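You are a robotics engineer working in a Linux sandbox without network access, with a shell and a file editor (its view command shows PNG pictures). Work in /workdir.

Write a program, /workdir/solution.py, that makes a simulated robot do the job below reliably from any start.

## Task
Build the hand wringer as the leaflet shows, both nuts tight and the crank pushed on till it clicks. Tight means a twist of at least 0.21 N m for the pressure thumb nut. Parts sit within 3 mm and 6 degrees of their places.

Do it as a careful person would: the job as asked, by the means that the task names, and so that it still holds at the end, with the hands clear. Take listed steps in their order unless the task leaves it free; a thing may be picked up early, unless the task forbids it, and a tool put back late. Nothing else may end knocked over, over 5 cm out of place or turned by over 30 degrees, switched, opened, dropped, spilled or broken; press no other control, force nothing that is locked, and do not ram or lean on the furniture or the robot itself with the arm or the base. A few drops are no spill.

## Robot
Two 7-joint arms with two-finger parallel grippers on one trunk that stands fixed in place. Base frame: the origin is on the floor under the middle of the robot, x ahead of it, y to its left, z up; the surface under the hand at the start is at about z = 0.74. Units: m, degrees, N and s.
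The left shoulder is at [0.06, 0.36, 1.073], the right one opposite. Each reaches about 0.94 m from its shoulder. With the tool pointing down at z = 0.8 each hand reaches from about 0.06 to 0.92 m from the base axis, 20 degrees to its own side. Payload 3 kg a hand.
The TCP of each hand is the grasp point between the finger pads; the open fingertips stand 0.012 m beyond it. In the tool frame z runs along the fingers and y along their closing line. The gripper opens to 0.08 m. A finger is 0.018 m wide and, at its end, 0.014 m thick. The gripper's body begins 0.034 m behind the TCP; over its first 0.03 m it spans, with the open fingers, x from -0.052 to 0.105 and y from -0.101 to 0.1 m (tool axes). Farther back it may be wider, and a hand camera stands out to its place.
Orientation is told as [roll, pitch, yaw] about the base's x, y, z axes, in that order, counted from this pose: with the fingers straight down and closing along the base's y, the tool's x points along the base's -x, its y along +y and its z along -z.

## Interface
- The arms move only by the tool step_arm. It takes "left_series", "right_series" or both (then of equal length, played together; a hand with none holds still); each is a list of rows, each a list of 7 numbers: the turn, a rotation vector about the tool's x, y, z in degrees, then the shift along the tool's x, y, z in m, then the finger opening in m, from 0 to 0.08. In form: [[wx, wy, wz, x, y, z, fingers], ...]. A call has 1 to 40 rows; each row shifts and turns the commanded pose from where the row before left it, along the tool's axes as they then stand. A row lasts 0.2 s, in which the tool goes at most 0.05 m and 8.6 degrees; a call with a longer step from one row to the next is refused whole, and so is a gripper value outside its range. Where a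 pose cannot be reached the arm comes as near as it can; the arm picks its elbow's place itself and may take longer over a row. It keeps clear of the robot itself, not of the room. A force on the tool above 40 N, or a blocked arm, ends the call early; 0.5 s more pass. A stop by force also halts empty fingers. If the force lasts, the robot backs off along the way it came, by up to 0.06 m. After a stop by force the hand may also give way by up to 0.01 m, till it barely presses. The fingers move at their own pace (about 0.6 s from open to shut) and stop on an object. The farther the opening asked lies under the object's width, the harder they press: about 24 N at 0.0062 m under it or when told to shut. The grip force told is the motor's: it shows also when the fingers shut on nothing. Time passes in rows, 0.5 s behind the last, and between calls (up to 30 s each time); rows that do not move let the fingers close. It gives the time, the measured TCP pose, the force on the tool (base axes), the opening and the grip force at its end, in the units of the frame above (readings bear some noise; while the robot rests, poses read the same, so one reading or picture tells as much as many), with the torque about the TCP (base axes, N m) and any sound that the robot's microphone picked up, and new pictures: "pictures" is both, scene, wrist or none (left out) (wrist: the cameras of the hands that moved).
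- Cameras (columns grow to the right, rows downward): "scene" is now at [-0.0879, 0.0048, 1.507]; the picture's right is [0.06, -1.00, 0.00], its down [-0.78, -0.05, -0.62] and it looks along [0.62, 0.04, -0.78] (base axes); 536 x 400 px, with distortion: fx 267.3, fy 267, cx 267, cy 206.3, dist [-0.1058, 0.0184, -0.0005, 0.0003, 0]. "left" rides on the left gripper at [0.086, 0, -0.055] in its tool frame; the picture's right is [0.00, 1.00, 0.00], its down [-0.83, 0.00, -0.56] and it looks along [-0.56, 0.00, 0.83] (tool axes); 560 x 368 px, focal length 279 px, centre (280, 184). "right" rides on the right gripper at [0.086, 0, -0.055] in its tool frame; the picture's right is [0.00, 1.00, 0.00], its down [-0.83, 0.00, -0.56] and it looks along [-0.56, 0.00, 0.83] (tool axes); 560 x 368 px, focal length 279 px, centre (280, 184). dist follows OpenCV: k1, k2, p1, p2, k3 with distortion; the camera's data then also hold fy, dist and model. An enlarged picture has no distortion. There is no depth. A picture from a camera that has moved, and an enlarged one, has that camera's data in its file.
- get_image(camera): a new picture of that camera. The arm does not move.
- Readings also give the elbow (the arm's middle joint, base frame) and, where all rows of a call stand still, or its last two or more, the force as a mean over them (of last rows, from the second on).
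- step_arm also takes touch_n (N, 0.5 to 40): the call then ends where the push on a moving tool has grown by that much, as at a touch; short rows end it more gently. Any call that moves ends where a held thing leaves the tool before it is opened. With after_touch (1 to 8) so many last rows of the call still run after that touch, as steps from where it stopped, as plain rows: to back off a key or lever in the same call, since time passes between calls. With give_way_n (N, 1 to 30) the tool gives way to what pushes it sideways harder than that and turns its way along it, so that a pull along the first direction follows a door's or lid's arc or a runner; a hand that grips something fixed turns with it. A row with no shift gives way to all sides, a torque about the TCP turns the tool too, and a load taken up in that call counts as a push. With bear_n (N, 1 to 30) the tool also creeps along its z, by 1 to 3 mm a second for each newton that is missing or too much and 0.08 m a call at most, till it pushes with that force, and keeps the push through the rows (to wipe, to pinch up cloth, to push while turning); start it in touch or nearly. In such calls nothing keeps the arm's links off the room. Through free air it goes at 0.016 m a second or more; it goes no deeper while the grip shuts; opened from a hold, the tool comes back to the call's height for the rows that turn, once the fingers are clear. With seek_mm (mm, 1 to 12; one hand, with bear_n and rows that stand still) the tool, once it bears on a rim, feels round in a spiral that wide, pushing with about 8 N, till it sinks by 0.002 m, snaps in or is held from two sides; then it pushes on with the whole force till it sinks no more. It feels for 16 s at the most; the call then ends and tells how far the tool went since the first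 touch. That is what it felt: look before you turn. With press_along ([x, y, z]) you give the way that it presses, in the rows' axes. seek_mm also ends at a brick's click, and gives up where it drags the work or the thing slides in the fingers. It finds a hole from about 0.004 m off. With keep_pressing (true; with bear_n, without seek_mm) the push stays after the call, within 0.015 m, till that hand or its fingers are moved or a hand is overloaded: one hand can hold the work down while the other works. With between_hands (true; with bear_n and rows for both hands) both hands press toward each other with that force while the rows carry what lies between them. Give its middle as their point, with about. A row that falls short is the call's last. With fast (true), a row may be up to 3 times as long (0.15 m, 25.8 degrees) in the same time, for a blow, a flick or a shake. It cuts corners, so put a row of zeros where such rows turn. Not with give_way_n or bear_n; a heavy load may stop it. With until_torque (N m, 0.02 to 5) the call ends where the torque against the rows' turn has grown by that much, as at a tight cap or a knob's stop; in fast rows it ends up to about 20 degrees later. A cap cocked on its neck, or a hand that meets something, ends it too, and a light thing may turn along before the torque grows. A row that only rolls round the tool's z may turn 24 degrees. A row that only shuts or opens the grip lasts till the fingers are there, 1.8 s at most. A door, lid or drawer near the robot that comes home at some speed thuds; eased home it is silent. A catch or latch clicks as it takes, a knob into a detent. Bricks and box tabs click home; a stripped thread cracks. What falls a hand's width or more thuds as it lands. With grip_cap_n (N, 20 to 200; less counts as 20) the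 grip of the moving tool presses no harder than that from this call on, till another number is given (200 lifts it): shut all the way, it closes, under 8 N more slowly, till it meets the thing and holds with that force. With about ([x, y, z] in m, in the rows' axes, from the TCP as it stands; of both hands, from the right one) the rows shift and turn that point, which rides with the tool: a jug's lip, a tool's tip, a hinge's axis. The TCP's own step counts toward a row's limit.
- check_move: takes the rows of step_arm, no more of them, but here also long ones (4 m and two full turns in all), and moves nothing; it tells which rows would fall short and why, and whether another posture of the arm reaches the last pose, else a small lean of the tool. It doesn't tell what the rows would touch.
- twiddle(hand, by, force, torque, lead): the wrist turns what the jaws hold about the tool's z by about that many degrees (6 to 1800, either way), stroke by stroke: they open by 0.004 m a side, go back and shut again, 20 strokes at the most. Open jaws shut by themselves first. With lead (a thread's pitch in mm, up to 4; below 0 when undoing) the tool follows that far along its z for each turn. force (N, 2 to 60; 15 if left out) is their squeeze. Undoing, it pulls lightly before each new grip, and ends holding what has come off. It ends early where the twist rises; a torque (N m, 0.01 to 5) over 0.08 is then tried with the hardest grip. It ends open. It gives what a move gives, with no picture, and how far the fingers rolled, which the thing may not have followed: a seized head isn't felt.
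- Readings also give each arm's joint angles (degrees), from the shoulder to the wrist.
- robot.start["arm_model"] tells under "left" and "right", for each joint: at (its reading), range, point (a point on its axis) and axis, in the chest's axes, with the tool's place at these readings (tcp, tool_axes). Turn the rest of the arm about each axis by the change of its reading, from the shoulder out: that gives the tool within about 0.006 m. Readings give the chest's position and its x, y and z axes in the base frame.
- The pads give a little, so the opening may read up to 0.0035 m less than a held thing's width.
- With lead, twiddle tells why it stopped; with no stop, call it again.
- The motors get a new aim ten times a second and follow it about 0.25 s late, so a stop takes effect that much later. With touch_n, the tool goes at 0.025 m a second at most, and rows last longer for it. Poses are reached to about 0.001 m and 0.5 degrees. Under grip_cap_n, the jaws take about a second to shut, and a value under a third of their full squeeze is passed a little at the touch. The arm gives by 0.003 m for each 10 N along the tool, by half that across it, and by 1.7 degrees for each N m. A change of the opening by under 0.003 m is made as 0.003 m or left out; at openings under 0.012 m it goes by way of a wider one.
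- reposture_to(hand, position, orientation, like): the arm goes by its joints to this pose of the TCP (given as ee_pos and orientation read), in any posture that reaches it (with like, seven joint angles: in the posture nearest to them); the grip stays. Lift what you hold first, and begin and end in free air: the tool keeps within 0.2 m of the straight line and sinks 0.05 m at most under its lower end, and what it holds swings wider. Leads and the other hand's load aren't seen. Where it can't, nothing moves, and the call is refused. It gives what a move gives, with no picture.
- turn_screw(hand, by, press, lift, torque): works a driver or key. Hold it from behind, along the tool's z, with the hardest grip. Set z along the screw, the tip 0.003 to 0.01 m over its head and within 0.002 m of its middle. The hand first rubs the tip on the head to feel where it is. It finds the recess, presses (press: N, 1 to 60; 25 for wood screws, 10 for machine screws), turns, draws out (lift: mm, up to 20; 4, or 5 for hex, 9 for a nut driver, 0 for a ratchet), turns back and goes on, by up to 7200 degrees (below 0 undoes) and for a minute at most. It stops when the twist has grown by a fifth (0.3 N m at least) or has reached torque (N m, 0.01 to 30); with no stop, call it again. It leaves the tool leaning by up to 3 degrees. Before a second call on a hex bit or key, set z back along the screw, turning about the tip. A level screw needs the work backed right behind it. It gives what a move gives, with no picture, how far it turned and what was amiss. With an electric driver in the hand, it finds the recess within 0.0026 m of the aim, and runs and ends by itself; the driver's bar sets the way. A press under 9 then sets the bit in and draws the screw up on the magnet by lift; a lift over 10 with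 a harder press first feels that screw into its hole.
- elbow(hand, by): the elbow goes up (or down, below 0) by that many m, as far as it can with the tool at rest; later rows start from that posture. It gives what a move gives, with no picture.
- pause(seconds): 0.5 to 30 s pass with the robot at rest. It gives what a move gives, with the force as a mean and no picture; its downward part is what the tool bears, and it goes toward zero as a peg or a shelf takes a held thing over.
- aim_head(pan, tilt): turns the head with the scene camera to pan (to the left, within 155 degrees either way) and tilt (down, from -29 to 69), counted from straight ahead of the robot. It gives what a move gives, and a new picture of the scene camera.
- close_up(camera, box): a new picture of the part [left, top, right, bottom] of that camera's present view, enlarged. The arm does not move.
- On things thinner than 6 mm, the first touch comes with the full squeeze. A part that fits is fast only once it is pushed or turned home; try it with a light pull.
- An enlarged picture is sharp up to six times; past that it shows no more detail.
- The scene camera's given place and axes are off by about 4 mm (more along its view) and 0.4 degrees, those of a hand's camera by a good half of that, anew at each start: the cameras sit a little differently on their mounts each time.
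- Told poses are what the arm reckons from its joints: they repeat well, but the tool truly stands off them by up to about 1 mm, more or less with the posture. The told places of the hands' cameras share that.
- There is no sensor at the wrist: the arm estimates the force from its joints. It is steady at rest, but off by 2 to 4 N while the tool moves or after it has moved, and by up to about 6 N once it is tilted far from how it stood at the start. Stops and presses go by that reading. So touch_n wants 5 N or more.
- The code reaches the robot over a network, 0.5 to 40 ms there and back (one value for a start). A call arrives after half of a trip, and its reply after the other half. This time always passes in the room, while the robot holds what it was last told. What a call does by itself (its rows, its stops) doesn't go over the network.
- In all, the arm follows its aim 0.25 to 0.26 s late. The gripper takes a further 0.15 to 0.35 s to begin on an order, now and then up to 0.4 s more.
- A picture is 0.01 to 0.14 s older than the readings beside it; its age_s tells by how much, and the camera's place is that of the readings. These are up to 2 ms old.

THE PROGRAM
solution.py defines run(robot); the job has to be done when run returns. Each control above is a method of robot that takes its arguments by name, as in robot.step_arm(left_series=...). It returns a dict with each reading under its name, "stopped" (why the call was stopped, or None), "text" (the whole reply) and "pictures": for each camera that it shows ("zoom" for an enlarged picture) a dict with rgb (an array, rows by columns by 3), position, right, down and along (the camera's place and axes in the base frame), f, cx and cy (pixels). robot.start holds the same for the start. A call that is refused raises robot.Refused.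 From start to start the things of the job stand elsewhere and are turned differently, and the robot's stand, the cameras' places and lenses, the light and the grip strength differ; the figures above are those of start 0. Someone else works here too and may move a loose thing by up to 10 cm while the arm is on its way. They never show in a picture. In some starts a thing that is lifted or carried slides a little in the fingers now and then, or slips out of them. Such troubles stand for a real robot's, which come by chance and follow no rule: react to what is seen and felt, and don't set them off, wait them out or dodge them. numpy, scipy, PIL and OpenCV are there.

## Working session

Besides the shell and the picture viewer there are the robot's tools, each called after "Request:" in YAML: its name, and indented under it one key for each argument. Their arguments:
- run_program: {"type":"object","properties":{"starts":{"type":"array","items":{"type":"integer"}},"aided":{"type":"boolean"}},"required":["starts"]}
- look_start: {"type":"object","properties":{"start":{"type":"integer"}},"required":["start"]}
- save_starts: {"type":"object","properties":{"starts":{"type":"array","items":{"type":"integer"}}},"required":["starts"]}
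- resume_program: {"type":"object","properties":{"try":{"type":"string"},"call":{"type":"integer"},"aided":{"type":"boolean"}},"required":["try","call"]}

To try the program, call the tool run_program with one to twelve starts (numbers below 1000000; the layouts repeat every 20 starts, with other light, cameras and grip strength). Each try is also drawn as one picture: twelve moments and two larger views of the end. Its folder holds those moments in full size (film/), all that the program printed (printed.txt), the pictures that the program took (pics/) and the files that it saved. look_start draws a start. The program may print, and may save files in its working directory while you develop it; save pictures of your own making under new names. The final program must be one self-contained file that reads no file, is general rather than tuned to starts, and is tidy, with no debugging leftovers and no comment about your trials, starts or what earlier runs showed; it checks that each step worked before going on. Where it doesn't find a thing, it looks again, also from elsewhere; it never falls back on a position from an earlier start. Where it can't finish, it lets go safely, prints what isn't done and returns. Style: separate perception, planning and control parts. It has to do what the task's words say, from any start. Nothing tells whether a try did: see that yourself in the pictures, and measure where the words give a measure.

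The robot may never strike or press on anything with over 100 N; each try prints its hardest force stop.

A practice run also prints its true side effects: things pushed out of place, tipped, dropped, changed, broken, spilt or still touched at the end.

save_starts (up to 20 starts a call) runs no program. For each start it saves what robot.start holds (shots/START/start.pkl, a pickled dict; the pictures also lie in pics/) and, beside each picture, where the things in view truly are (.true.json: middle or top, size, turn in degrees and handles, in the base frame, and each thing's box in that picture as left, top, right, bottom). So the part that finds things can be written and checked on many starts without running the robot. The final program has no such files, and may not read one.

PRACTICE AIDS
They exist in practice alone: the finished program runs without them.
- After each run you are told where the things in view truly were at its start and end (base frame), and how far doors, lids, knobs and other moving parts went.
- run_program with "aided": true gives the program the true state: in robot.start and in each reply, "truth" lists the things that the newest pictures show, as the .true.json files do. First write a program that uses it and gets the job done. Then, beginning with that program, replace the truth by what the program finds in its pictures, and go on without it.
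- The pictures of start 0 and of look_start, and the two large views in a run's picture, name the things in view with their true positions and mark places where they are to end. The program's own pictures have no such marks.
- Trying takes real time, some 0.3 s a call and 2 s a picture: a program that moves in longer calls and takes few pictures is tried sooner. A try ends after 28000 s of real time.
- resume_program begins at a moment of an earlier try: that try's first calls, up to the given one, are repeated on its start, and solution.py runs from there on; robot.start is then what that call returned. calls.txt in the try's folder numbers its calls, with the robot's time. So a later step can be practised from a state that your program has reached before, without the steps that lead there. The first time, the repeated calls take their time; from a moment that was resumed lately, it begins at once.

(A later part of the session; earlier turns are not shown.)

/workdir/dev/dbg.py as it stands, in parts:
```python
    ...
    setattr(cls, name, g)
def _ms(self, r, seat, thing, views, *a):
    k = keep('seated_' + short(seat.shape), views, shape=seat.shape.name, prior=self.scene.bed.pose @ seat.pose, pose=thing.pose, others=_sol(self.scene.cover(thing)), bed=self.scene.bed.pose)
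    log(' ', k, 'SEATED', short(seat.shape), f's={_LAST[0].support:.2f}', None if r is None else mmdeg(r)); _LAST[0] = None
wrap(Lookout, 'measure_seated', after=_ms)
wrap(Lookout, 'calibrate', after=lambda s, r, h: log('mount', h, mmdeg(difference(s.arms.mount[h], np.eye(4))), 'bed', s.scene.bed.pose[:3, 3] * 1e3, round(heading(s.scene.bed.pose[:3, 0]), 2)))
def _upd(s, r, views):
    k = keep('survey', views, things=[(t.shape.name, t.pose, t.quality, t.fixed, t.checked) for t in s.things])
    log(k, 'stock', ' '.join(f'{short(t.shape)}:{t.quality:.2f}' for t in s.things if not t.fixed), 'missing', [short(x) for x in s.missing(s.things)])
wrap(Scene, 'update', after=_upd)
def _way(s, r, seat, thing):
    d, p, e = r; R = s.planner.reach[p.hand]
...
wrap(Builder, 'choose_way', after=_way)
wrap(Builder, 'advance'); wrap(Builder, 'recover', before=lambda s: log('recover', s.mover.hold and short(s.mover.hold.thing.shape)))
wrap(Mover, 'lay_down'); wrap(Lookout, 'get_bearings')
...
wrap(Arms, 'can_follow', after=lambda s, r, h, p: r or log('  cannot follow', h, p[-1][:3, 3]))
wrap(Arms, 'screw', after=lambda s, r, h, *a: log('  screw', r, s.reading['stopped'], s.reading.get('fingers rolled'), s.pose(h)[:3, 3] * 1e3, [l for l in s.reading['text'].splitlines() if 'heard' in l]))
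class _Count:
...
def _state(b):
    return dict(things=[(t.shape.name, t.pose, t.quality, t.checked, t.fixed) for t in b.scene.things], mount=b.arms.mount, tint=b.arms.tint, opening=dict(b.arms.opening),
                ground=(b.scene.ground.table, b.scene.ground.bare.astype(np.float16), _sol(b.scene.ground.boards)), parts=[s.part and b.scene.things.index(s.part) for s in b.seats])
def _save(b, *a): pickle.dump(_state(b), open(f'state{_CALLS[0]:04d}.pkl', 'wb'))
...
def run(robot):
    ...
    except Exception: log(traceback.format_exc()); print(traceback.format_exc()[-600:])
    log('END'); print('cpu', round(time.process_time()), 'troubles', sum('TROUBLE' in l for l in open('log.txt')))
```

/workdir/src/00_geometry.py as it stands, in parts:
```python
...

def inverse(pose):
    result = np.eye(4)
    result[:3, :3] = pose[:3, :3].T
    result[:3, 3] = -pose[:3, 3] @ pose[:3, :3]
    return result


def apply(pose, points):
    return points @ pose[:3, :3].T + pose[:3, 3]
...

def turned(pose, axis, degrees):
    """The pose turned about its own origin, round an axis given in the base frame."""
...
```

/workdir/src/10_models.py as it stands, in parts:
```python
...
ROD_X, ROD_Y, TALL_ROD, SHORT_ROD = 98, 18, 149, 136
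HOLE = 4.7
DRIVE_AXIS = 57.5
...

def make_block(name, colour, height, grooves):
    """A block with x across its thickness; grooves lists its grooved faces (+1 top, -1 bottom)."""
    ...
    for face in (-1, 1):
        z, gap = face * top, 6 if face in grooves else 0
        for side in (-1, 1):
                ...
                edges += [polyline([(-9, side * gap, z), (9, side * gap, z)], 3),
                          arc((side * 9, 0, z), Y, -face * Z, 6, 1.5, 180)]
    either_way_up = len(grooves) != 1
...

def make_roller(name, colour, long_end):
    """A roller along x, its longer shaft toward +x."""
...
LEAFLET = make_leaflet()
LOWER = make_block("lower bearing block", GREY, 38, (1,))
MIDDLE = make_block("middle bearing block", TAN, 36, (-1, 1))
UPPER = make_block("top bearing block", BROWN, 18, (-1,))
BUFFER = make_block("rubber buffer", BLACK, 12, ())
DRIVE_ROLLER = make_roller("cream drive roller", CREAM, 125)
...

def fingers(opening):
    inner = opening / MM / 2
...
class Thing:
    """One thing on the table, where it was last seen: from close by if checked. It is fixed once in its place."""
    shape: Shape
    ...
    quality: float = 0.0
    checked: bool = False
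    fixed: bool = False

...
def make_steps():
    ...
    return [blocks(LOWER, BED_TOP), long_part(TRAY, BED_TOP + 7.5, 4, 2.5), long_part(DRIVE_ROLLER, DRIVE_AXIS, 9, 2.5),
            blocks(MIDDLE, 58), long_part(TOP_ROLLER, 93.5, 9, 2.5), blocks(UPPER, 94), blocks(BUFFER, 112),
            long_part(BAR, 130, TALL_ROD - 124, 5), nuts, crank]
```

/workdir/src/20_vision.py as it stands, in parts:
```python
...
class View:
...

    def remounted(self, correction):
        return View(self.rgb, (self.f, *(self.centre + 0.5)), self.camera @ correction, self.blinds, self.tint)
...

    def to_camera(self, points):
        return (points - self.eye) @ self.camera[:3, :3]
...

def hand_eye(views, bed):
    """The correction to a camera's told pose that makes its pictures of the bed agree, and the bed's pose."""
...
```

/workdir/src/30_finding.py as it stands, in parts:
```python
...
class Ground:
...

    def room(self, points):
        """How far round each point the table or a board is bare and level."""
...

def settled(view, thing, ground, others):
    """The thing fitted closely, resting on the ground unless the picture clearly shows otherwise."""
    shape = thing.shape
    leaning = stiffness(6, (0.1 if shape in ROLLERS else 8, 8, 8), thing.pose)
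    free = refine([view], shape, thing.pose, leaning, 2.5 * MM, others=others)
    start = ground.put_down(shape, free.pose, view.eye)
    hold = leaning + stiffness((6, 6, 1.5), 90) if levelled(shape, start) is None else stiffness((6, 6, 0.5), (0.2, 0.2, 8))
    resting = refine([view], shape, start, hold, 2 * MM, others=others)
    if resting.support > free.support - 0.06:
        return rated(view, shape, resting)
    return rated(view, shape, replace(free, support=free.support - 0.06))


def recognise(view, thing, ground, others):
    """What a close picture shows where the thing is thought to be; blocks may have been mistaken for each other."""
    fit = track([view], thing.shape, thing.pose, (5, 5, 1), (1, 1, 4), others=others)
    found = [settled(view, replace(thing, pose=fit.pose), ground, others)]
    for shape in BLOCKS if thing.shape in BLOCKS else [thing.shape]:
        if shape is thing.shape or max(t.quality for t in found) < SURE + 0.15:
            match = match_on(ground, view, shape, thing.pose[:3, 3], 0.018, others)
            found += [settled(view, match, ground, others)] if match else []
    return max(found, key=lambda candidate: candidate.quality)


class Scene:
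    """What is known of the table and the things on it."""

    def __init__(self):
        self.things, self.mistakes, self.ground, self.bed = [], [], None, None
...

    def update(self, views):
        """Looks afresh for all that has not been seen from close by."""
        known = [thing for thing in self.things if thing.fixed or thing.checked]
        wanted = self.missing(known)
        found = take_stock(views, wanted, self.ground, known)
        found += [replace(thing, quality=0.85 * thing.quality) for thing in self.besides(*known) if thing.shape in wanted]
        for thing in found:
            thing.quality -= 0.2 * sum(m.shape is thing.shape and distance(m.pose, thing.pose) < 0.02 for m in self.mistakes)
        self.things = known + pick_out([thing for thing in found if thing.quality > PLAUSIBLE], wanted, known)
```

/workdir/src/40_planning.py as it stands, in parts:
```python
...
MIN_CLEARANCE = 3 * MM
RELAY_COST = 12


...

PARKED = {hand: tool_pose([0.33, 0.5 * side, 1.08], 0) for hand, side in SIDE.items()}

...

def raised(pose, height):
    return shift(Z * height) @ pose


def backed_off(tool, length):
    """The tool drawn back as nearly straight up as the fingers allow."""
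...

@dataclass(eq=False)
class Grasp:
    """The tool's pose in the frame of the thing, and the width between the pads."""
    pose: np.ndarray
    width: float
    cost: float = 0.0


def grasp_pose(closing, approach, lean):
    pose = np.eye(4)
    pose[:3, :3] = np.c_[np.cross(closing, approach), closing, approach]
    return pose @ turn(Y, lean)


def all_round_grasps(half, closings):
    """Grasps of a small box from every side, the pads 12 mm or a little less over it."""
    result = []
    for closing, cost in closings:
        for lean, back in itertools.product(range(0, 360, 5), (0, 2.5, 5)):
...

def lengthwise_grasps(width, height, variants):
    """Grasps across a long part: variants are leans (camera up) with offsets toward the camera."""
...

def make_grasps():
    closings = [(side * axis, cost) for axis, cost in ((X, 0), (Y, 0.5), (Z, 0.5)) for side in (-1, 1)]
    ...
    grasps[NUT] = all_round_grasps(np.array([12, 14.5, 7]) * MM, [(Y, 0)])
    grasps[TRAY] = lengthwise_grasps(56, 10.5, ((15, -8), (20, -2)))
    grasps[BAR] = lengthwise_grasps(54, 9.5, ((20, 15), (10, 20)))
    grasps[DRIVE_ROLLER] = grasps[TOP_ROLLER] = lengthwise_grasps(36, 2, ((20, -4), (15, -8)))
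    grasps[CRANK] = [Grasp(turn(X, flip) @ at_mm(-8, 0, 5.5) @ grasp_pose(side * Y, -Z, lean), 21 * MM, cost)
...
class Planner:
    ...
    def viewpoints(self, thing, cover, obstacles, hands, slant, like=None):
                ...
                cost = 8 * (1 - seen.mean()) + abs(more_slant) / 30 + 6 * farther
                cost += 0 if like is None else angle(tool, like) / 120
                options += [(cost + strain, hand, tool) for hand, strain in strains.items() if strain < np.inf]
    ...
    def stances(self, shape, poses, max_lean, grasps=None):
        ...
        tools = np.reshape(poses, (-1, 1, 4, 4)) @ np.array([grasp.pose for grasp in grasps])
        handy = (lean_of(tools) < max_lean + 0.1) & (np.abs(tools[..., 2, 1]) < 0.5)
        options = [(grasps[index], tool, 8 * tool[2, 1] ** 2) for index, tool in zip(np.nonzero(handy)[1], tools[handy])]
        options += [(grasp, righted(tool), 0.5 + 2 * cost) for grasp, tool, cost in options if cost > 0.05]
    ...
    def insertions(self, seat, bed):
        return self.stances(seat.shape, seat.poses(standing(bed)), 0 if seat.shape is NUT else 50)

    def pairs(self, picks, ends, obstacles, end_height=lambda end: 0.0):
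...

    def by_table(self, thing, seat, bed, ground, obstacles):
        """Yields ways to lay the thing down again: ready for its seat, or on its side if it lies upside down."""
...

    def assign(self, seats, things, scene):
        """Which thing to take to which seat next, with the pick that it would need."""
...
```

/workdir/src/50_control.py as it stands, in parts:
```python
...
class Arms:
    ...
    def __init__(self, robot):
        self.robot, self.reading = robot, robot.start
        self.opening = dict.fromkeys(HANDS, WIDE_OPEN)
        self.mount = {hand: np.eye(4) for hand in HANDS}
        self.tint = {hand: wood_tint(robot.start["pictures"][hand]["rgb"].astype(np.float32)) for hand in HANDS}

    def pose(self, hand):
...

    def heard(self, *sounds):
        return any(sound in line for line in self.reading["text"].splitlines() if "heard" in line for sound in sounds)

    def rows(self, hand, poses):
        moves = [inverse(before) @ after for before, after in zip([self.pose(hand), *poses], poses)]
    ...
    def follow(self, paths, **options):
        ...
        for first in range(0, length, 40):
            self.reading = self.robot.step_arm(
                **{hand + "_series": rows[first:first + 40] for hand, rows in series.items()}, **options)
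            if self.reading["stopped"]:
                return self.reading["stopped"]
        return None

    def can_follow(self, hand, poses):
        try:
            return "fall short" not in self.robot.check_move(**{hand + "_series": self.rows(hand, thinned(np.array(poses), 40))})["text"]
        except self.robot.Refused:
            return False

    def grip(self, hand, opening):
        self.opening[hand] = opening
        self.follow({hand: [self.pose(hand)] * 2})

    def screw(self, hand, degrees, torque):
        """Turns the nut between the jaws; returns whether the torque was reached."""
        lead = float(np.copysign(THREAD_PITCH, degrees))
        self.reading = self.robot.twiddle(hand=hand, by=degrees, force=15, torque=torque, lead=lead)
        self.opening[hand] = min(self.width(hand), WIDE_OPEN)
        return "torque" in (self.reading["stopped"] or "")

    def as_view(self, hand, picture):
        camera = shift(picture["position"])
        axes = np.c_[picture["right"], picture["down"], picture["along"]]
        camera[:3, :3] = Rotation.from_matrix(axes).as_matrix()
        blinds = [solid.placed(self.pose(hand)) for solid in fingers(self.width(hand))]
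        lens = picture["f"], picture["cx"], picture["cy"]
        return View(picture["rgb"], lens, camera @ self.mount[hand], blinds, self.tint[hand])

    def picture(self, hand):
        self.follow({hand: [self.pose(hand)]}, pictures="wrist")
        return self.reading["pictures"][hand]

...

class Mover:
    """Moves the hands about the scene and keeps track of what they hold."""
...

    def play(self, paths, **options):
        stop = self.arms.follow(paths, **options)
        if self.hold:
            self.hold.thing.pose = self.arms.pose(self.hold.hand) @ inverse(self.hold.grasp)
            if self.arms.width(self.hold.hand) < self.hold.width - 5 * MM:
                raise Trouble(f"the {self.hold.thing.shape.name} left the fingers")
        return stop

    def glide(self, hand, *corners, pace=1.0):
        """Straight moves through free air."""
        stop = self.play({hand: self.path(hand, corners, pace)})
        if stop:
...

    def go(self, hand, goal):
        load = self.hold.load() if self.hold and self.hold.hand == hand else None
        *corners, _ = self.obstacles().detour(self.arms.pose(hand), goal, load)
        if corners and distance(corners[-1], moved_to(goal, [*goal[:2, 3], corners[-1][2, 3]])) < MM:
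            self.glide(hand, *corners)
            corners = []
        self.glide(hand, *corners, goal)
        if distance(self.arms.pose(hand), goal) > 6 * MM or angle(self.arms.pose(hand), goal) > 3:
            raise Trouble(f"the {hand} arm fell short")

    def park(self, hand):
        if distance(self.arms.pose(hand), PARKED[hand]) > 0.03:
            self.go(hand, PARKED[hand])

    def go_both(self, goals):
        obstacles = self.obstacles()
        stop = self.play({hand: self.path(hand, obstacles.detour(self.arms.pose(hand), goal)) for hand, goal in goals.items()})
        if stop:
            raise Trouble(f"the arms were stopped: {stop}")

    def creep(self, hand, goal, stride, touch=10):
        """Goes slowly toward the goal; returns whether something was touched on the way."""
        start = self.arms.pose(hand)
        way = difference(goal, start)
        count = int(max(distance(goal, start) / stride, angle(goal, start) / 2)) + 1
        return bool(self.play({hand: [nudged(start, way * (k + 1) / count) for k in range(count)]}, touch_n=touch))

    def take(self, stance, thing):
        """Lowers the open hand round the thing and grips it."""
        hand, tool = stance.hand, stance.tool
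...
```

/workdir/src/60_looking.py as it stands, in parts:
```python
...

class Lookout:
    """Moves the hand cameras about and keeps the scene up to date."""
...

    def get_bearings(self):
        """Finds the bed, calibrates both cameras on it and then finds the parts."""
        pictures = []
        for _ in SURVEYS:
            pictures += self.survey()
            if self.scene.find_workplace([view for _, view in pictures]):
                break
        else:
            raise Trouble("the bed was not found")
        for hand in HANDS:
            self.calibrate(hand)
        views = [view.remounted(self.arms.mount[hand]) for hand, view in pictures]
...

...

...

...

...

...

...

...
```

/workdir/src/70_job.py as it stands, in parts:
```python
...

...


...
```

View /tmp/k.png

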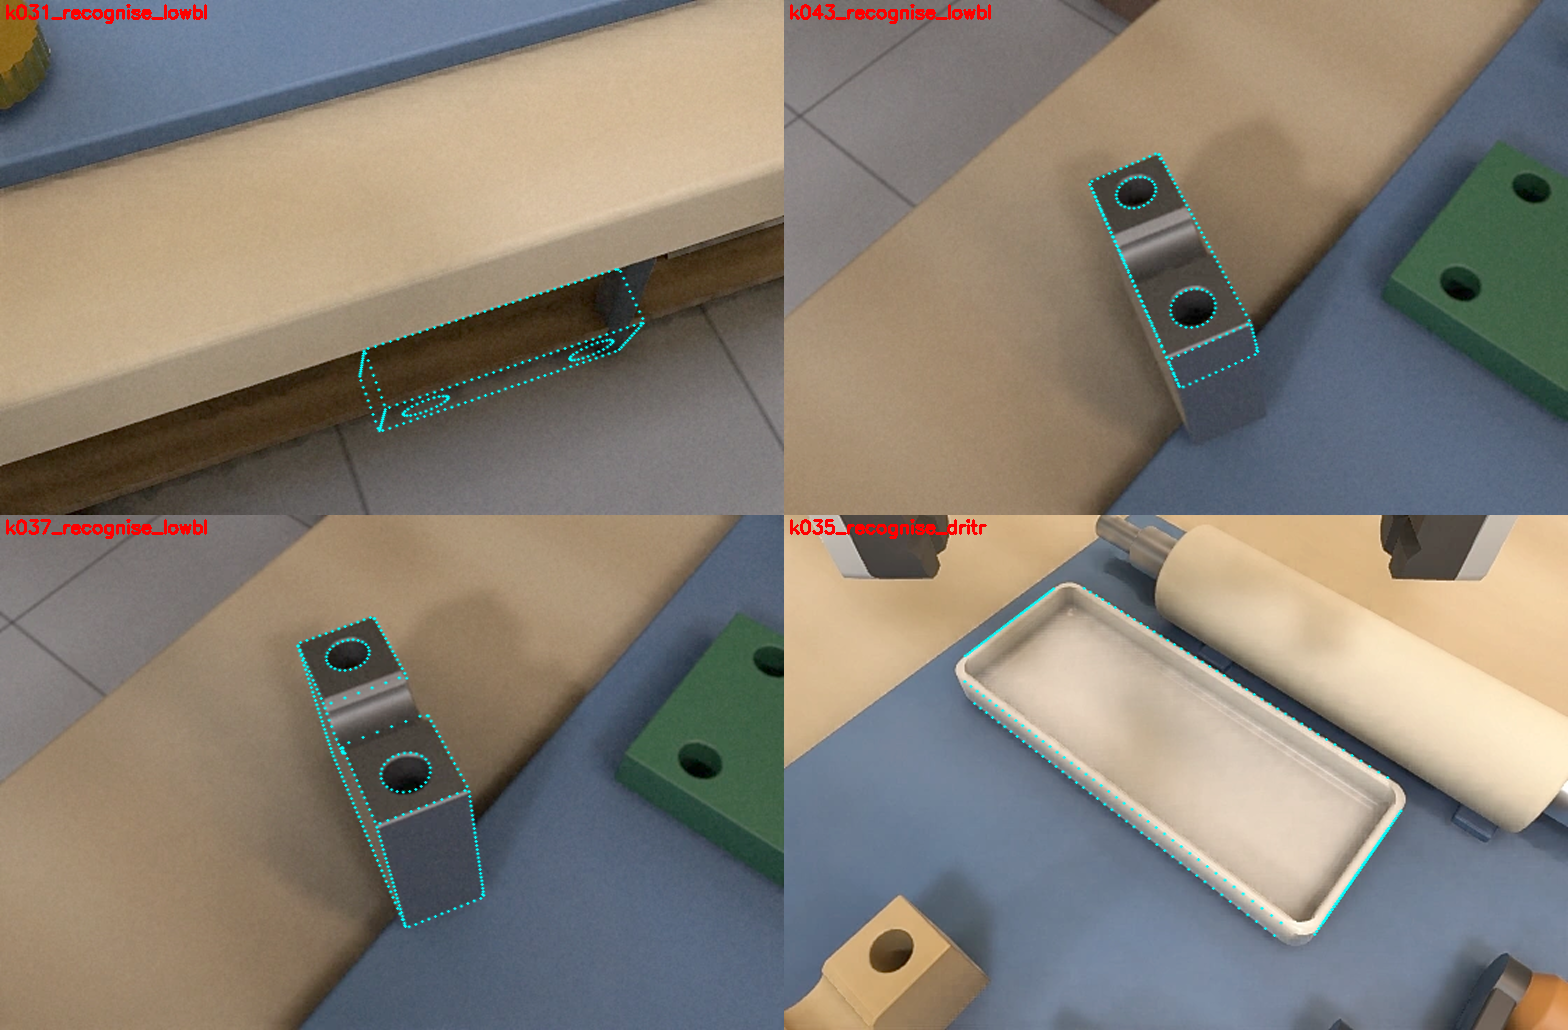

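```bash
cd /workdir; cat > /tmp/cb.py <<'EOF'
__name__='x'
exec(open('/workdir/dev/kshow.py').read())
def mk(hx,hy,hz,hole):
    edges=box_edges((-hx,hx),(-hy,hy),(-hz,hz),1.5)+[arc((0,s*ROD_Y,z),X,Y,hole,1.2) for s in(-1,1) for z in(-hz,hz)]
    return Shape('b',BLACK,[box((-hx,hx),(-hy,hy),(-hz,hz))],edges,1.5)
D=[kload('013_start40',k) for k in (106,107)]+[kload('013_start44',k) for k in (101,102,120,121)]
fs=sorted(glob.glob('/workdir/runs/013_start41/k*measure_hold_rubbu*'))[:2]; D+=[kload('013_start41',os.path.basename(f)[1:4]) for f in fs]
for dims in [(9,27,6,4.7),(8.8,27,6,4.7),(8.6,27,6,4.7),(8.6,26.6,5.7,4.7),(8.7,26.7,5.8,4.7),(8.5,26.5,6,4.7),(8.5,27,6,4.7),(8.7,26.7,5.8,4.9),(8.7,26.7,5.8,4.5),(8.4,26.5,5.6,4.7)]:
    sh=mk(*dims); R=[]
    for d in D:
        p=d['pose']
        for _ in range(2): f=refine(d['views'][:1],sh,p,stiffness(6,6),1*MM); p=f.pose
        R.append(np.r_[f.support,mmdeg(difference(inverse(d['frame'])@f.pose,inverse(d['frame'])@d['pose']))])
    print(dims,np.mean(R,0),np.std(R,0)[[1,3,5]])
EOF
timeout 300 python /tmp/cb.py
```

```text
(9, 27, 6, 4.7) [ 0.81  0.01  0.01 -0.   -0.08 -0.01 -0.03] [0.03 0.03 0.03]
(8.8, 27, 6, 4.7) [ 0.83  1.1   0.01 -0.85 -0.06  0.68 -0.02] [0.21 0.11 0.12]
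(8.6, 27, 6, 4.7) [ 0.8   2.4  -0.01 -1.87 -0.02  1.54  0.  ] [0.21 0.11 0.26]
(8.6, 26.6, 5.7, 4.7) [ 0.8   3.05 -0.01 -2.41 -0.04  0.91 -0.  ] [0.1  0.04 0.07]
(8.7, 26.7, 5.8, 4.7) [ 0.81  2.25 -0.01 -1.77 -0.05  0.68 -0.  ] [0.09 0.04 0.07]
(8.5, 26.5, 6, 4.7) [ 0.8   3.41 -0.01 -2.64 -0.04  1.69  0.  ] [0.16 0.09 0.16]
(8.5, 27, 6, 4.7) [ 0.78  3.09 -0.02 -2.36 -0.02  1.87  0.02] [0.27 0.07 0.25]
(8.7, 26.7, 5.8, 4.9) [ 0.76  2.16 -0.01 -1.67 -0.02  0.6  -0.  ] [0.1  0.07 0.12]
(8.7, 26.7, 5.8, 4.5) [ 0.85  2.33  0.   -1.85 -0.07  0.79 -0.03] [0.1  0.07 0.13]
(8.4, 26.5, 5.6, 4.7) [ 0.79  4.39 -0.02 -3.47 -0.05  1.47  0.01] [0.19 0.1  0.1 ]
```

```bash
cd /workdir; cat > /tmp/cb.py <<'EOF'
__name__='x'
exec(open('/workdir/dev/kshow.py').read())
import inspect
src=open('/workdir/src/10_models.py').read(); i=src.index('def make_block'); code=src[i:src.index('def make_roller')]
def mk(name,h,g,hole,gap,gr,half):
    ns=dict(globals()); ns['HOLE']=hole
    exec(code.replace('6 if face',f'{gap} if face').replace('Z, 6, 1.5',f'Z, {gr}, 1.5').replace('9',str(half)),ns); return ns['make_block'](name,GREY,h,g)
for tag,h,g in (('lowbl',38,(1,)),('midbl',36,(-1,1)),('topbl',18,(-1,)),('rubbu',12,())):
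    D=[]
    for run in ('013_start40','013_start41','013_start44'):
        fs=sorted(glob.glob(f'/workdir/runs/{run}/k*measure_hold_{tag}*'))[1:3]+sorted(glob.glob(f'/workdir/runs/{run}/k*confirm_{tag}*'))[:1]
        D+=[kload(run,os.path.basename(f)[1:4]) for f in fs]
    for dims in ([(4.7,6,6,9),(4.5,6,6,9),(4.35,6,6,9),(4.5,6.8,6,9),(4.5,7.5,6,9),(4.5,8,5.5,9),(4.5,7,6,8.85)] if g else [(4.5,6,6,8.65),(4.35,6,6,8.65),(4.35,6,6,8.8)]):
        sh=mk(tag,h,g,*dims); R=[]
        for d in D:
            p=d['pose']
            for _ in range(2): f=refine(d['views'][:1],sh,p,stiffness(6,6),1*MM); p=f.pose
            R.append(np.r_[f.support,mmdeg(difference(inverse(d['frame'])@f.pose,inverse(d['frame'])@d['pose']))])
        print(tag,dims,np.round(np.mean(R,0)[0],3),np.median(R,0)[[1,3,5]])
EOF
timeout 500 python /tmp/cb.py
```

```text
lowbl (4.7, 6, 6, 9) 0.747 [ 0.01 -0.01  0.  ]
lowbl (4.5, 6, 6, 9) 0.73 [ 0.03 -0.03 -0.01]
lowbl (4.35, 6, 6, 9) 0.696 [ 0.02 -0.06 -0.01]
lowbl (4.5, 6.8, 6, 9) 0.737 [ 0.03 -0.05 -0.03]
lowbl (4.5, 7.5, 6, 9) 0.758 [ 0.02  0.02 -0.01]
lowbl (4.5, 8, 5.5, 9) 0.748 [ 0.03 -0.03 -0.01]
lowbl (4.5, 7, 6, 8.85) 0.783 [-0.09  0.21  0.29]
midbl (4.7, 6, 6, 9) 0.832 [0.   0.   0.01]
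midbl (4.5, 6, 6, 9) 0.828 [ 0.02 -0.04 -0.04]
midbl (4.35, 6, 6, 9) 0.787 [ 0.01  0.01 -0.02]
midbl (4.5, 6.8, 6, 9) 0.836 [ 0.01 -0.01 -0.03]
midbl (4.5, 7.5, 6, 9) 0.84 [ 0.03 -0.02 -0.04]
midbl (4.5, 8, 5.5, 9) 0.835 [ 0.04 -0.04 -0.06]
midbl (4.5, 7, 6, 8.85) 0.834 [ 0.48 -0.35  0.09]
topbl (4.7, 6, 6, 9) 0.89 [ 0.02 -0.02  0.01]
topbl (4.5, 6, 6, 9) 0.873 [ 0.11 -0.13 -0.05]
topbl (4.35, 6, 6, 9) 0.834 [ 0.13 -0.12 -0.06]
topbl (4.5, 6.8, 6, 9) 0.872 [ 0.1  -0.13 -0.06]
topbl (4.5, 7.5, 6, 9) 0.873 [ 0.11 -0.13 -0.05]
topbl (4.5, 8, 5.5, 9) 0.872 [ 0.11 -0.13 -0.05]
topbl (4.5, 7, 6, 8.85) 0.846 [ 0.79 -0.57  0.55]
rubbu (4.5, 6, 6, 8.65) 0.833 [ 2.04 -1.5   1.15]
rubbu (4.35, 6, 6, 8.65) 0.813 [ 2.16 -1.49  1.19]
rubbu (4.35, 6, 6, 8.8) 0.832 [ 1.03 -0.71  0.62]
```

```bash
cd /workdir; cp -r src /tmp/src_013; cat > /tmp/e1.py <<'EOF'
exec(open('/workdir/dev/ed.py').read())
between(0,'def inverse(pose):','def apply(','''def inverse(pose):
    return np.linalg.inv(pose)


''')
sub(0,'''def turned(pose, axis, degrees):''','''def raised(pose, height):
    return shift(Z * height) @ pose


def turned(pose, axis, degrees):''')
between(40,'def raised(pose, height):','def backed_off','')
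sub(10,'HOLE = 4.7','HOLE = 4.6')
between(10,'def make_block(','def make_roller','''def make_block(name, colour, thickness, height, grooves):
    """A block with x across its thickness; grooves lists its grooved faces (+1 top, -1 bottom)."""
    half, top, edges = thickness / 2, height / 2, []
    for face in (-1, 1):
        z, gap = face * top, 7.3 if face in grooves else 0
        for side in (-1, 1):
            edges += [polyline([(-half, side * 27, z), (half, side * 27, z)], 1.5),
                      polyline([(face * half, side * 27, -top), (face * half, side * 27, top)], 1.5),
                      arc((0, side * ROD_Y, z), X, Y, HOLE, 1.2)]
            edges += [polyline([(x, side * gap, z), (x, side * 27, z)], 1.5) for x in (-half, half)]
            if gap:
                edges += [polyline([(-half, side * gap, z), (half, side * gap, z)], 3),
                          arc((side * half, 0, z), Y, -face * Z, 6, 1.5, 180)]
    either_way_up = len(grooves) != 1
    rests = [np.eye(4), turn(Y, 90), turn(X, 90)] + ([] if either_way_up else [turn(X, 180)])
    return Shape(name, colour, [box((-half, half), (-27, 27), (-top, top))], edges, 1.5, rests,
                 FLIPS if either_way_up else FLIPS[:2])


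''')
sub(10,'GREY, 38,','GREY, 17.8, 38,'); sub(10,'TAN, 36,','TAN, 18, 36,'); sub(10,'BROWN, 18,','BROWN, 18, 18,'); sub(10,'BLACK, 12,','BLACK, 17.3, 12,')
sub(10,'long_part(TOP_ROLLER, 93.5,','long_part(TOP_ROLLER, 94,')
between(20,'    def remounted(','    def to_camera','''    def remount(self, correction):
        self.camera = self.camera @ correction
        self.eye = self.camera[:3, 3]

    def cached(self, key, make):
        """Keeps the layers that were used last."""
        value = self.cache.pop(key) if key in self.cache else make()
        self.cache = {**dict(list(self.cache.items())[-9:]), key: value}
        return value

''')
between(30,'def settled(','class Scene','''def settled(view, thing, ground, others):
    """The thing fitted closely, resting on the ground unless the picture clearly shows otherwise."""
    shape = thing.shape
    leaning = stiffness(6, (0.1 if shape in ROLLERS else 8, 8, 8), thing.pose)
    free = refine([view], shape, thing.pose, leaning, 2.5 * MM, others=others)
    start = ground.put_down(shape, free.pose, view.eye)
    hold = leaning + stiffness((6, 6, 1.5), 90)
    if levelled(shape, start) is not None:
        hold = stiffness((6, 6, 0.5), (0.2, 0.2, 8))
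    resting = refine([view], shape, start, hold, 2 * MM, others=others)
    points = apply(free.pose, shape.points)
    afloat = min([distance(start, free.pose)] + [abs(solid.gap(points).min()) for solid in others])
    doubt = np.clip(afloat / 0.05, 0.06, 0.25)
    return rated(view, shape, max(resting, replace(free, support=free.support - doubt), key=lambda fit: fit.support))


def recognise(view, thing, ground, others):
    """What a close picture shows where the thing is thought to be; blocks may have been mistaken for each other."""
    fit = track([view], thing.shape, thing.pose, (5, 5, 1), (1, 1, 4), others=others)
    found = [settled(view, replace(thing, pose=fit.pose), ground, others)]
    for shape in BLOCKS if thing.shape in BLOCKS else [thing.shape]:
        if shape is thing.shape or max(t.quality for t in found) < SURE + 0.15:
            match = match_on(ground, view, shape, thing.pose[:3, 3], 0.018, others)
            found += [settled(view, match, ground, others)] if match else []
    return max(found, key=lambda candidate: candidate.quality + 0.05 * (candidate.shape is thing.shape))


''')
# control
sub(50,'''        self.mount = {hand: np.eye(4) for hand in HANDS}
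        self.tint = {hand: wood_tint(robot.start["pictures"][hand]["rgb"].astype(np.float32)) for hand in HANDS}
''','''        self.mount, self.tint = {}, {}
        for hand in HANDS:
            picture = robot.start["pictures"][hand]
            camera = shift(picture["position"])
            camera[:3, :3] = Rotation.from_matrix(np.c_[picture["right"], picture["down"], picture["along"]]).as_matrix()
            self.mount[hand] = inverse(self.pose(hand)) @ camera
            self.tint[hand] = wood_tint(picture["rgb"].astype(np.float32))
''')
between(50,'    def as_view(','    def picture(','''    def as_view(self, hand, picture):
        tool, lens = self.pose(hand), (picture["f"], picture["cx"], picture["cy"])
        blinds = [solid.placed(tool) for solid in fingers(self.width(hand))]
        return View(picture["rgb"], lens, tool @ self.mount[hand], blinds, self.tint[hand])

''')
EOF
python /tmp/e1.py; cat dev/t_plan.py; ls /tmp/scene*.pkl
```

```text
exec(open('/workdir/dev/lib.py').read())
SH={s.name:s for s in [*KIT,LEAFLET]}
def scene_of(l):
    d=pickle.load(open(f'/tmp/scene{l}.pkl','rb')); sc=Scene()
    sc.things=[Thing(SH[n],p,q,fixed=SH[n] in (BED,LEAFLET)) for n,p,q in d['things']]
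    for t in sc.things:
        f=levelled(t.shape,t.pose) if t.shape is not LEAFLET else None
        if f is not None: t.pose=f
    sc.bed=[t for t in sc.things if t.shape is BED][0]; sc.bed.pose=BED.resting(np.eye(4),heading(sc.bed.pose[:3,0]),*sc.bed.pose[:2,3],TABLE_Z)
    g=Ground.__new__(Ground); g.boards=[Solid(*b) for b in d['boards']]; g.table=d['table']; g.bare=d['wood']; sc.ground=g
    return sc
RELAY='r' in sys.argv
for l in map(int,[a for a in sys.argv[1:] if a!='r']):
    sc=scene_of(l); pl=Planner([0,0,1.0728]); st=make_steps(); seats=[s for x in st for s in x]; t0=time.time()
    sc.bed.pose=pl.crank_end(seats,sc); o=f'{l} yaw {heading(sc.bed.pose[:3,0]):.0f} ({time.time()-t0:.1f}s)'
    for step in st:
        for _ in range(6):
            op=[s for s in step if s.part is None]
            if not op or not sc.loose(step[0].shape): break
            seat,th,pick=pl.assign(op,sc.loose(step[0].shape),sc); ob=obstacles_in(sc,th)
            vp=next(pl.viewpoints(th,sc.cover(th),obstacles_in(sc),[pick.hand] if pick else HANDS,32,pick and pick.tool),None)
            w=next(pl.to_seat(th.pose,seat,sc.bed.pose,ob),None); n=th.shape.name.split()[0][:3]
            if w: o+=f' {n}:{w[1].hand[0]}{w[0]:.1f}'+(f'[{lean_of(w[1].tool):.0f}>{lean_of(w[2].tool):.0f} h{1e3*pl.release_height(seat,w[2],ob):.0f}]' if n=='low' else '')+('' if vp else '(noview)'); th.pose=w[2].pose; th.fixed=True; seat.part=th
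            else:
                ins=pl.insertions(seat,sc.bed.pose); pk=pl.picks(th.shape,th.pose,60,list(dict.fromkeys(e.grasp for e in ins))); allp=pl.picks(th.shape,th.pose,62)
                lift=lambda e: raised(e.tool,pl.release_height(seat,e,ob))
                cl=lambda ss,f: {h:round(1e3*max([ob.clearance(f(s),s.grasp.width+.007) for s in ss if s.hand==h][:40],default=-1),1) for h in HANDS}
                print(l,th.shape.name,th.pose[:3,3],'zaxis',th.pose[:3,2],'ends',len(ins),cl(ins,lift),'picks',len(pk),cl(pk,lambda s:s.tool),'all',len(allp),cl(allp,lambda s:s.tool))
                t1=time.time(); w=next(pl.by_table(th,seat,sc.bed.pose,sc.ground,ob),None) if RELAY else None
                o+=f' {n}:RELAY({time.time()-t1:.0f}s)'+(f'{w[1].hand[0]}{w[0]:.1f}' if w else 'FAIL')
                if not w: th.pose=sc.bed.pose@seat.pose; th.fixed=True; seat.part=th
                else: th.pose=w[2].pose
    print(o,f'{time.time()-t0:.0f}s')
/tmp/scene0.pkl
/tmp/scene1.pkl
/tmp/scene2.pkl
/tmp/scene3.pkl
/tmp/scene4.pkl
/tmp/scene5.pkl
/tmp/scene6.pkl
/tmp/scene7.pkl
/tmp/scene8.pkl
/tmp/scene9.pkl
```

```bash
cd /workdir; cat > /tmp/e2.py <<'EOF'
exec(open('/workdir/dev/ed.py').read())
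# ---- models / finding: no 'checked'
sub(10,'''where it was last seen: from close by if checked. It is fixed once in its place."""''','''where it was last seen. It is fixed once it is in its place."""''')
sub(10,'    checked: bool = False\n','')
between(30,'    def update(self, views):','','''    def update(self, views):
        """Looks afresh for all that is loose; earlier sightings still count, but for less."""
        known = [thing for thing in self.things if thing.fixed]
        wanted = self.missing(known)
        found = take_stock(views, wanted, self.ground, known)
        for thing in found:
            thing.quality -= 0.2 * sum(mistake.shape is thing.shape and distance(mistake.pose, thing.pose) < 0.02
                                       for mistake in self.mistakes)
        found += [replace(thing, quality=0.88 * thing.quality) for thing in self.besides(*known) if thing.shape in wanted]
        self.things = known + pick_out([thing for thing in found if thing.quality > PLAUSIBLE], wanted, known)

    def forget(self, thing):
        self.things = self.besides(thing)


''')
sub(20,'def hand_eye(','''def tempered(view, shape, seen, expected, pivot):
    """The seen pose drawn toward the expected one in depth and about the pivot axis, as far as they agree otherwise."""
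    middle = visible_outline(view, shape, seen)[0].mean(0)
    sight, change = unit(middle - view.eye), expected @ inverse(seen)
    offset, swing = apply(change, middle) - middle, difference(change, np.eye(4))[3:] @ pivot
    aside = np.linalg.norm(np.cross(offset, sight))
    trust = 0.85 / (1 + (aside / (1.5 * MM)) ** 4 + (swing * shape.size / (4.5 * MM)) ** 4)
    return nudged(shift(middle), trust * np.r_[(offset @ sight) * sight, swing * pivot]) @ shift(-middle) @ seen


def hand_eye(''')
# ---- planning
sub(40,'[0.33, 0.5 * side, 1.08]','[0.3, 0.58 * side, 1.08]')
sub(40,'''    grasps[TRAY] = lengthwise_grasps(56, 10.5, ((15, -8), (20, -2)))
''','''    grasps[TRAY] = lengthwise_grasps(56, 10.5, ((15, -8), (20, -2)), (0, 3))
    grasps[TRAY] += [Grasp(at_mm(0, wall, 11) @ grasp_pose(side * Y, -Z, 0), THIN_WALL, 3)
                     for wall, side in grid((-26.5, 26.5), (-1, 1))]
''')
sub(40,'((20, 15), (10, 20)))','((20, 15), (10, 20)), (0, 3))')
sub(40,'((20, -4), (15, -8)))','((20, -4), (15, -8)), (0, 3, 6))')
between(40,'def lengthwise_grasps','def make_grasps','''def lengthwise_grasps(width, height, variants, shallower):
    """Grasps across a long part: variants are leans (camera up) with offsets toward the camera."""
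    return [Grasp(at_mm(-side * offset, 0, height + back) @ grasp_pose(side * Y, -Z, lean), width * MM,
                  0.1 * rank + back / 2)
            for side in (-1, 1) for rank, (lean, offset) in enumerate(variants) for back in shallower]


''')
sub(40,'RELAY_COST = 12\n','THIN_WALL = 3 * MM\nRELAY_COST = 12\n')
sub(40,'''                cost += 0 if like is None''','''                cost += 2 * abs(tool[:3, 0] @ thing.pose[:3, 0]) * (thing.fixed and thing.shape.size > 0.1 and thing.shape is not BED)
                cost += 0 if like is None''')
sub(40,'''        handy = (lean_of(tools) < max_lean + 0.1) & (np.abs(tools[..., 2, 1]) < 0.5)
''','''        lowest = tools[..., 2, 3] + np.min(tools[..., 2, ::2] @ HAND_PROFILE.T, -1)
        handy = (lean_of(tools) < max_lean + 0.1) & (np.abs(tools[..., 2, 1]) < 0.5) & (lowest > TABLE_Z + MIN_CLEARANCE)
''')
sub(10,'def fingers(opening):','HAND_PROFILE = np.array([(112, -48), (21, -34), (-21, -34), (-52, -54)]) * MM\n\n\ndef fingers(opening):')
sub(10,'55)]\n\n\nHAND_PROFILE','55)]\nHAND_PROFILE')
sub(40,'''        return self.stances(seat.shape, seat.poses(standing(bed)), 0 if seat.shape is NUT else 50)
''','''        grasps = [grasp for grasp in GRASPS[seat.shape] if grasp.width > THIN_WALL]
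        return self.stances(seat.shape, seat.poses(standing(bed)), {NUT: 0, CRANK: 50}.get(seat.shape, 30), grasps)
''')
between(40,'    def by_table(','    def assign(','''    def free_picks(self, shape, pose, obstacles):
        return (pick for pick in self.picks(shape, pose, 62)[:900] if self.crowding(pick, obstacles) < np.inf)

    def relays(self, shape, picks, spots, ground, obstacles, useful):
        """Yields ways to lay the thing down at one of the spots, in a pose that the test finds useful."""
        grasps, tree = list(dict.fromkeys(pick.grasp for pick in picks)), cKDTree(obstacles.points)
        for spot, rest in itertools.product(spots if picks else [], shape.rests):
            ways = []
            for pose in self.lodgings(shape, rest, spot, ground, tree):
                way = next(self.pairs(picks, self.stances(shape, shape.equivalents(pose), 62, grasps), obstacles), None)
                ways += [(*way, pose)] if way else []
            yield from itertools.islice((way[:3] for way in sorted(ways, key=lambda way: way[0]) if useful(way[3])), 2)

    def to_open(self, thing, picks, ground, obstacles):
        """Yields ways to lay the thing down elsewhere, the same way up if that can be done."""
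        spots = [spot for spot in self.free_spots(ground, obstacles, thing.pose[:3, 3], 12)
                 if np.linalg.norm(spot - thing.pose[:2, 3]) > 0.05]
        return self.relays(thing.shape, picks, spots, ground, obstacles, lambda pose: True)

    def by_table(self, thing, seat, bed, ground, obstacles):
        """Yields ways to lay the thing down again: ready for its seat, else one turn from that, else in the open."""
        shape, insertions = thing.shape, self.insertions(seat, bed)
        picks = list(self.free_picks(shape, thing.pose, obstacles)) if insertions else []
        spots = self.free_spots(ground, obstacles, (thing.pose[:3, 3] + bed[:3, 3] + [0.45, 0, 0]) / 3, 30)

        def ready(pose):
            return any(self.to_seat(pose, seat, bed, obstacles, insertions))

        def turnable(pose):
            return any(self.relays(shape, self.picks(shape, pose, 62), [pose[:2, 3]], ground, obstacles, ready))

        yield from self.relays(shape, picks, spots[:8 if shape.size < 0.1 else None], ground, obstacles, ready)
        yield from self.relays(shape, picks, spots[:4], ground, obstacles, turnable)
        yield from self.to_open(thing, picks, ground, obstacles)

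    def blocker(self, thing, scene):
        """The loose neighbour that leaves the fingers no room at the thing, or None."""
        if any(self.free_picks(thing.shape, thing.pose, obstacles_in(scene, thing))):
            return None
        tree = cKDTree(thing.points())
        gaps = {other: tree.query(other.points())[0].min() for other in scene.besides(thing) if not other.fixed}
        return min((other for other in gaps if gaps[other] < 0.06), key=gaps.get, default=None)

    def at_nut(self, pose, obstacles):
        """Upright stances over a nut that leave the hand room to turn both ways, best first."""
        options = []
        for (hand, reach), yaw in itertools.product(self.reach.items(), range(0, 360, 15)):
            sweep = np.array([tool_pose(pose[:3, 3] + 9 * MM * Z, yaw + swing) for swing in range(-60, 61, 30)])
            crowding = max(0.0, 0.02 - min(obstacles.clearance(tool, WIDE_OPEN) for tool in sweep + shift(Z * 0.02) - np.eye(4)))
            options.append((reach.strain(sweep).max() + 200 * crowding, hand, sweep[2]))
        return [(hand, tool) for cost, hand, tool in sorted(options, key=lambda option: option[0]) if cost < np.inf]

''')
# ---- control
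between(50,'    def heard(','    def rows(','''    def note(self, reading):
        self.reading = reading
        self.sounds += "".join(line for line in reading["text"].splitlines() if "heard" in line)
        return reading["stopped"]

''')
sub(50,'self.robot, self.reading = robot, robot.start','self.robot, self.reading, self.sounds = robot, robot.start, ""')
sub(50,'''            self.reading = self.robot.step_arm(
                **{hand + "_series": rows[first:first + 40] for hand, rows in series.items()}, **options)
            if self.reading["stopped"]:
                return self.reading["stopped"]
''','''            batch = {hand + "_series": rows[first:first + 40] for hand, rows in series.items()}
            if self.note(self.robot.step_arm(**batch, **options)):
                return self.reading["stopped"]
''')
between(50,'    def can_follow(','    def as_view(','''    def can_follow(self, hand, poses):
        try:
            reply = self.robot.check_move(**{hand + "_series": self.rows(hand, thinned(np.array(poses), 40))})
        except self.robot.Refused:
            return False
        return "fall short" not in reply["text"]

    def reposture(self, hand, tool):
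        """Goes to the pose by the joints, in a posture like the one at the start."""
        orientation = Rotation.from_matrix((tool @ DOWN)[:3, :3]).as_euler("xyz", degrees=True)
        try:
            self.note(self.robot.reposture_to(hand=hand, position=tool[:3, 3].tolist(), orientation=orientation.tolist(),
                                              like=list(self.robot.start[hand + "_joint angles"])))
        except self.robot.Refused as refusal:
            raise Trouble(f"the {hand} arm cannot get back: {refusal}") from None

    def grip(self, hand, opening):
        self.opening[hand] = opening
        self.follow({hand: [self.pose(hand)] * 2})

    def screw(self, hand, degrees, torque):
        """Turns the nut between the jaws; returns whether the torque was reached."""
        lead = float(np.copysign(THREAD_PITCH, degrees))
        stop = self.note(self.robot.twiddle(hand=hand, by=degrees, force=15, torque=torque, lead=lead))
        self.opening[hand] = min(self.width(hand), WIDE_OPEN)
        return "torque" in (stop or "")

''')
between(50,'@dataclass(eq=False)\nclass Hold','class Mover','''@dataclass(eq=False)
class Hold:
    """A thing in a hand. The tool's pose in the thing's frame was gripped at first and is grasp now."""
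    hand: str
    thing: Thing
    gripped: np.ndarray
    grasp: np.ndarray
    width: float
    origin: np.ndarray

    def load(self):
        return apply(inverse(self.grasp), self.thing.shape.points)

    def has_slid(self):
        return distance(self.grasp, self.gripped) > 9 * MM or angle(self.grasp, self.gripped) > 14


''')
between(50,'    def play(','    def glide(','''    def play(self, paths, **options):
        stop, hold = self.arms.follow(paths, **options), self.hold
        if hold:
            hold.thing.pose = self.arms.pose(hold.hand) @ inverse(hold.grasp)
            if self.arms.width(hold.hand) < max(hold.width - 5 * MM, 0.4 * hold.width):
                self.hold = None
                self.scene.forget(hold.thing)
                raise Trouble(f"the {hold.thing.shape.name} left the fingers")
        return stop

''')
between(50,'    def go(self','    def go_both','''    def go(self, hand, goal):
        load = self.hold.load() if self.hold and self.hold.hand == hand else None
        *corners, _ = self.obstacles().detour(self.arms.pose(hand), goal, load)
        if corners and np.linalg.norm((corners[-1] - goal)[:2, 3]) < MM:
            self.glide(hand, *corners)
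            self.make_sure(hand, corners[-1])
            corners = []
        self.glide(hand, *corners, goal)
        self.make_sure(hand, goal)

    def make_sure(self, hand, goal):
        def arrived():
            return distance(self.arms.pose(hand), goal) < 6 * MM and angle(self.arms.pose(hand), goal) < 3

        if not arrived() and distance(self.arms.pose(hand), goal) < 0.03:
            self.glide(hand, goal, pace=0.5)
        if not arrived():
            raise Trouble(f"the {hand} arm fell short")

    def park(self, hand):
        if distance(self.arms.pose(hand), PARKED[hand]) > 0.03:
            try:
                self.go(hand, PARKED[hand])
            except Trouble:
                if self.arms.pose(hand)[2, 3] < TABLE_Z + 0.2:
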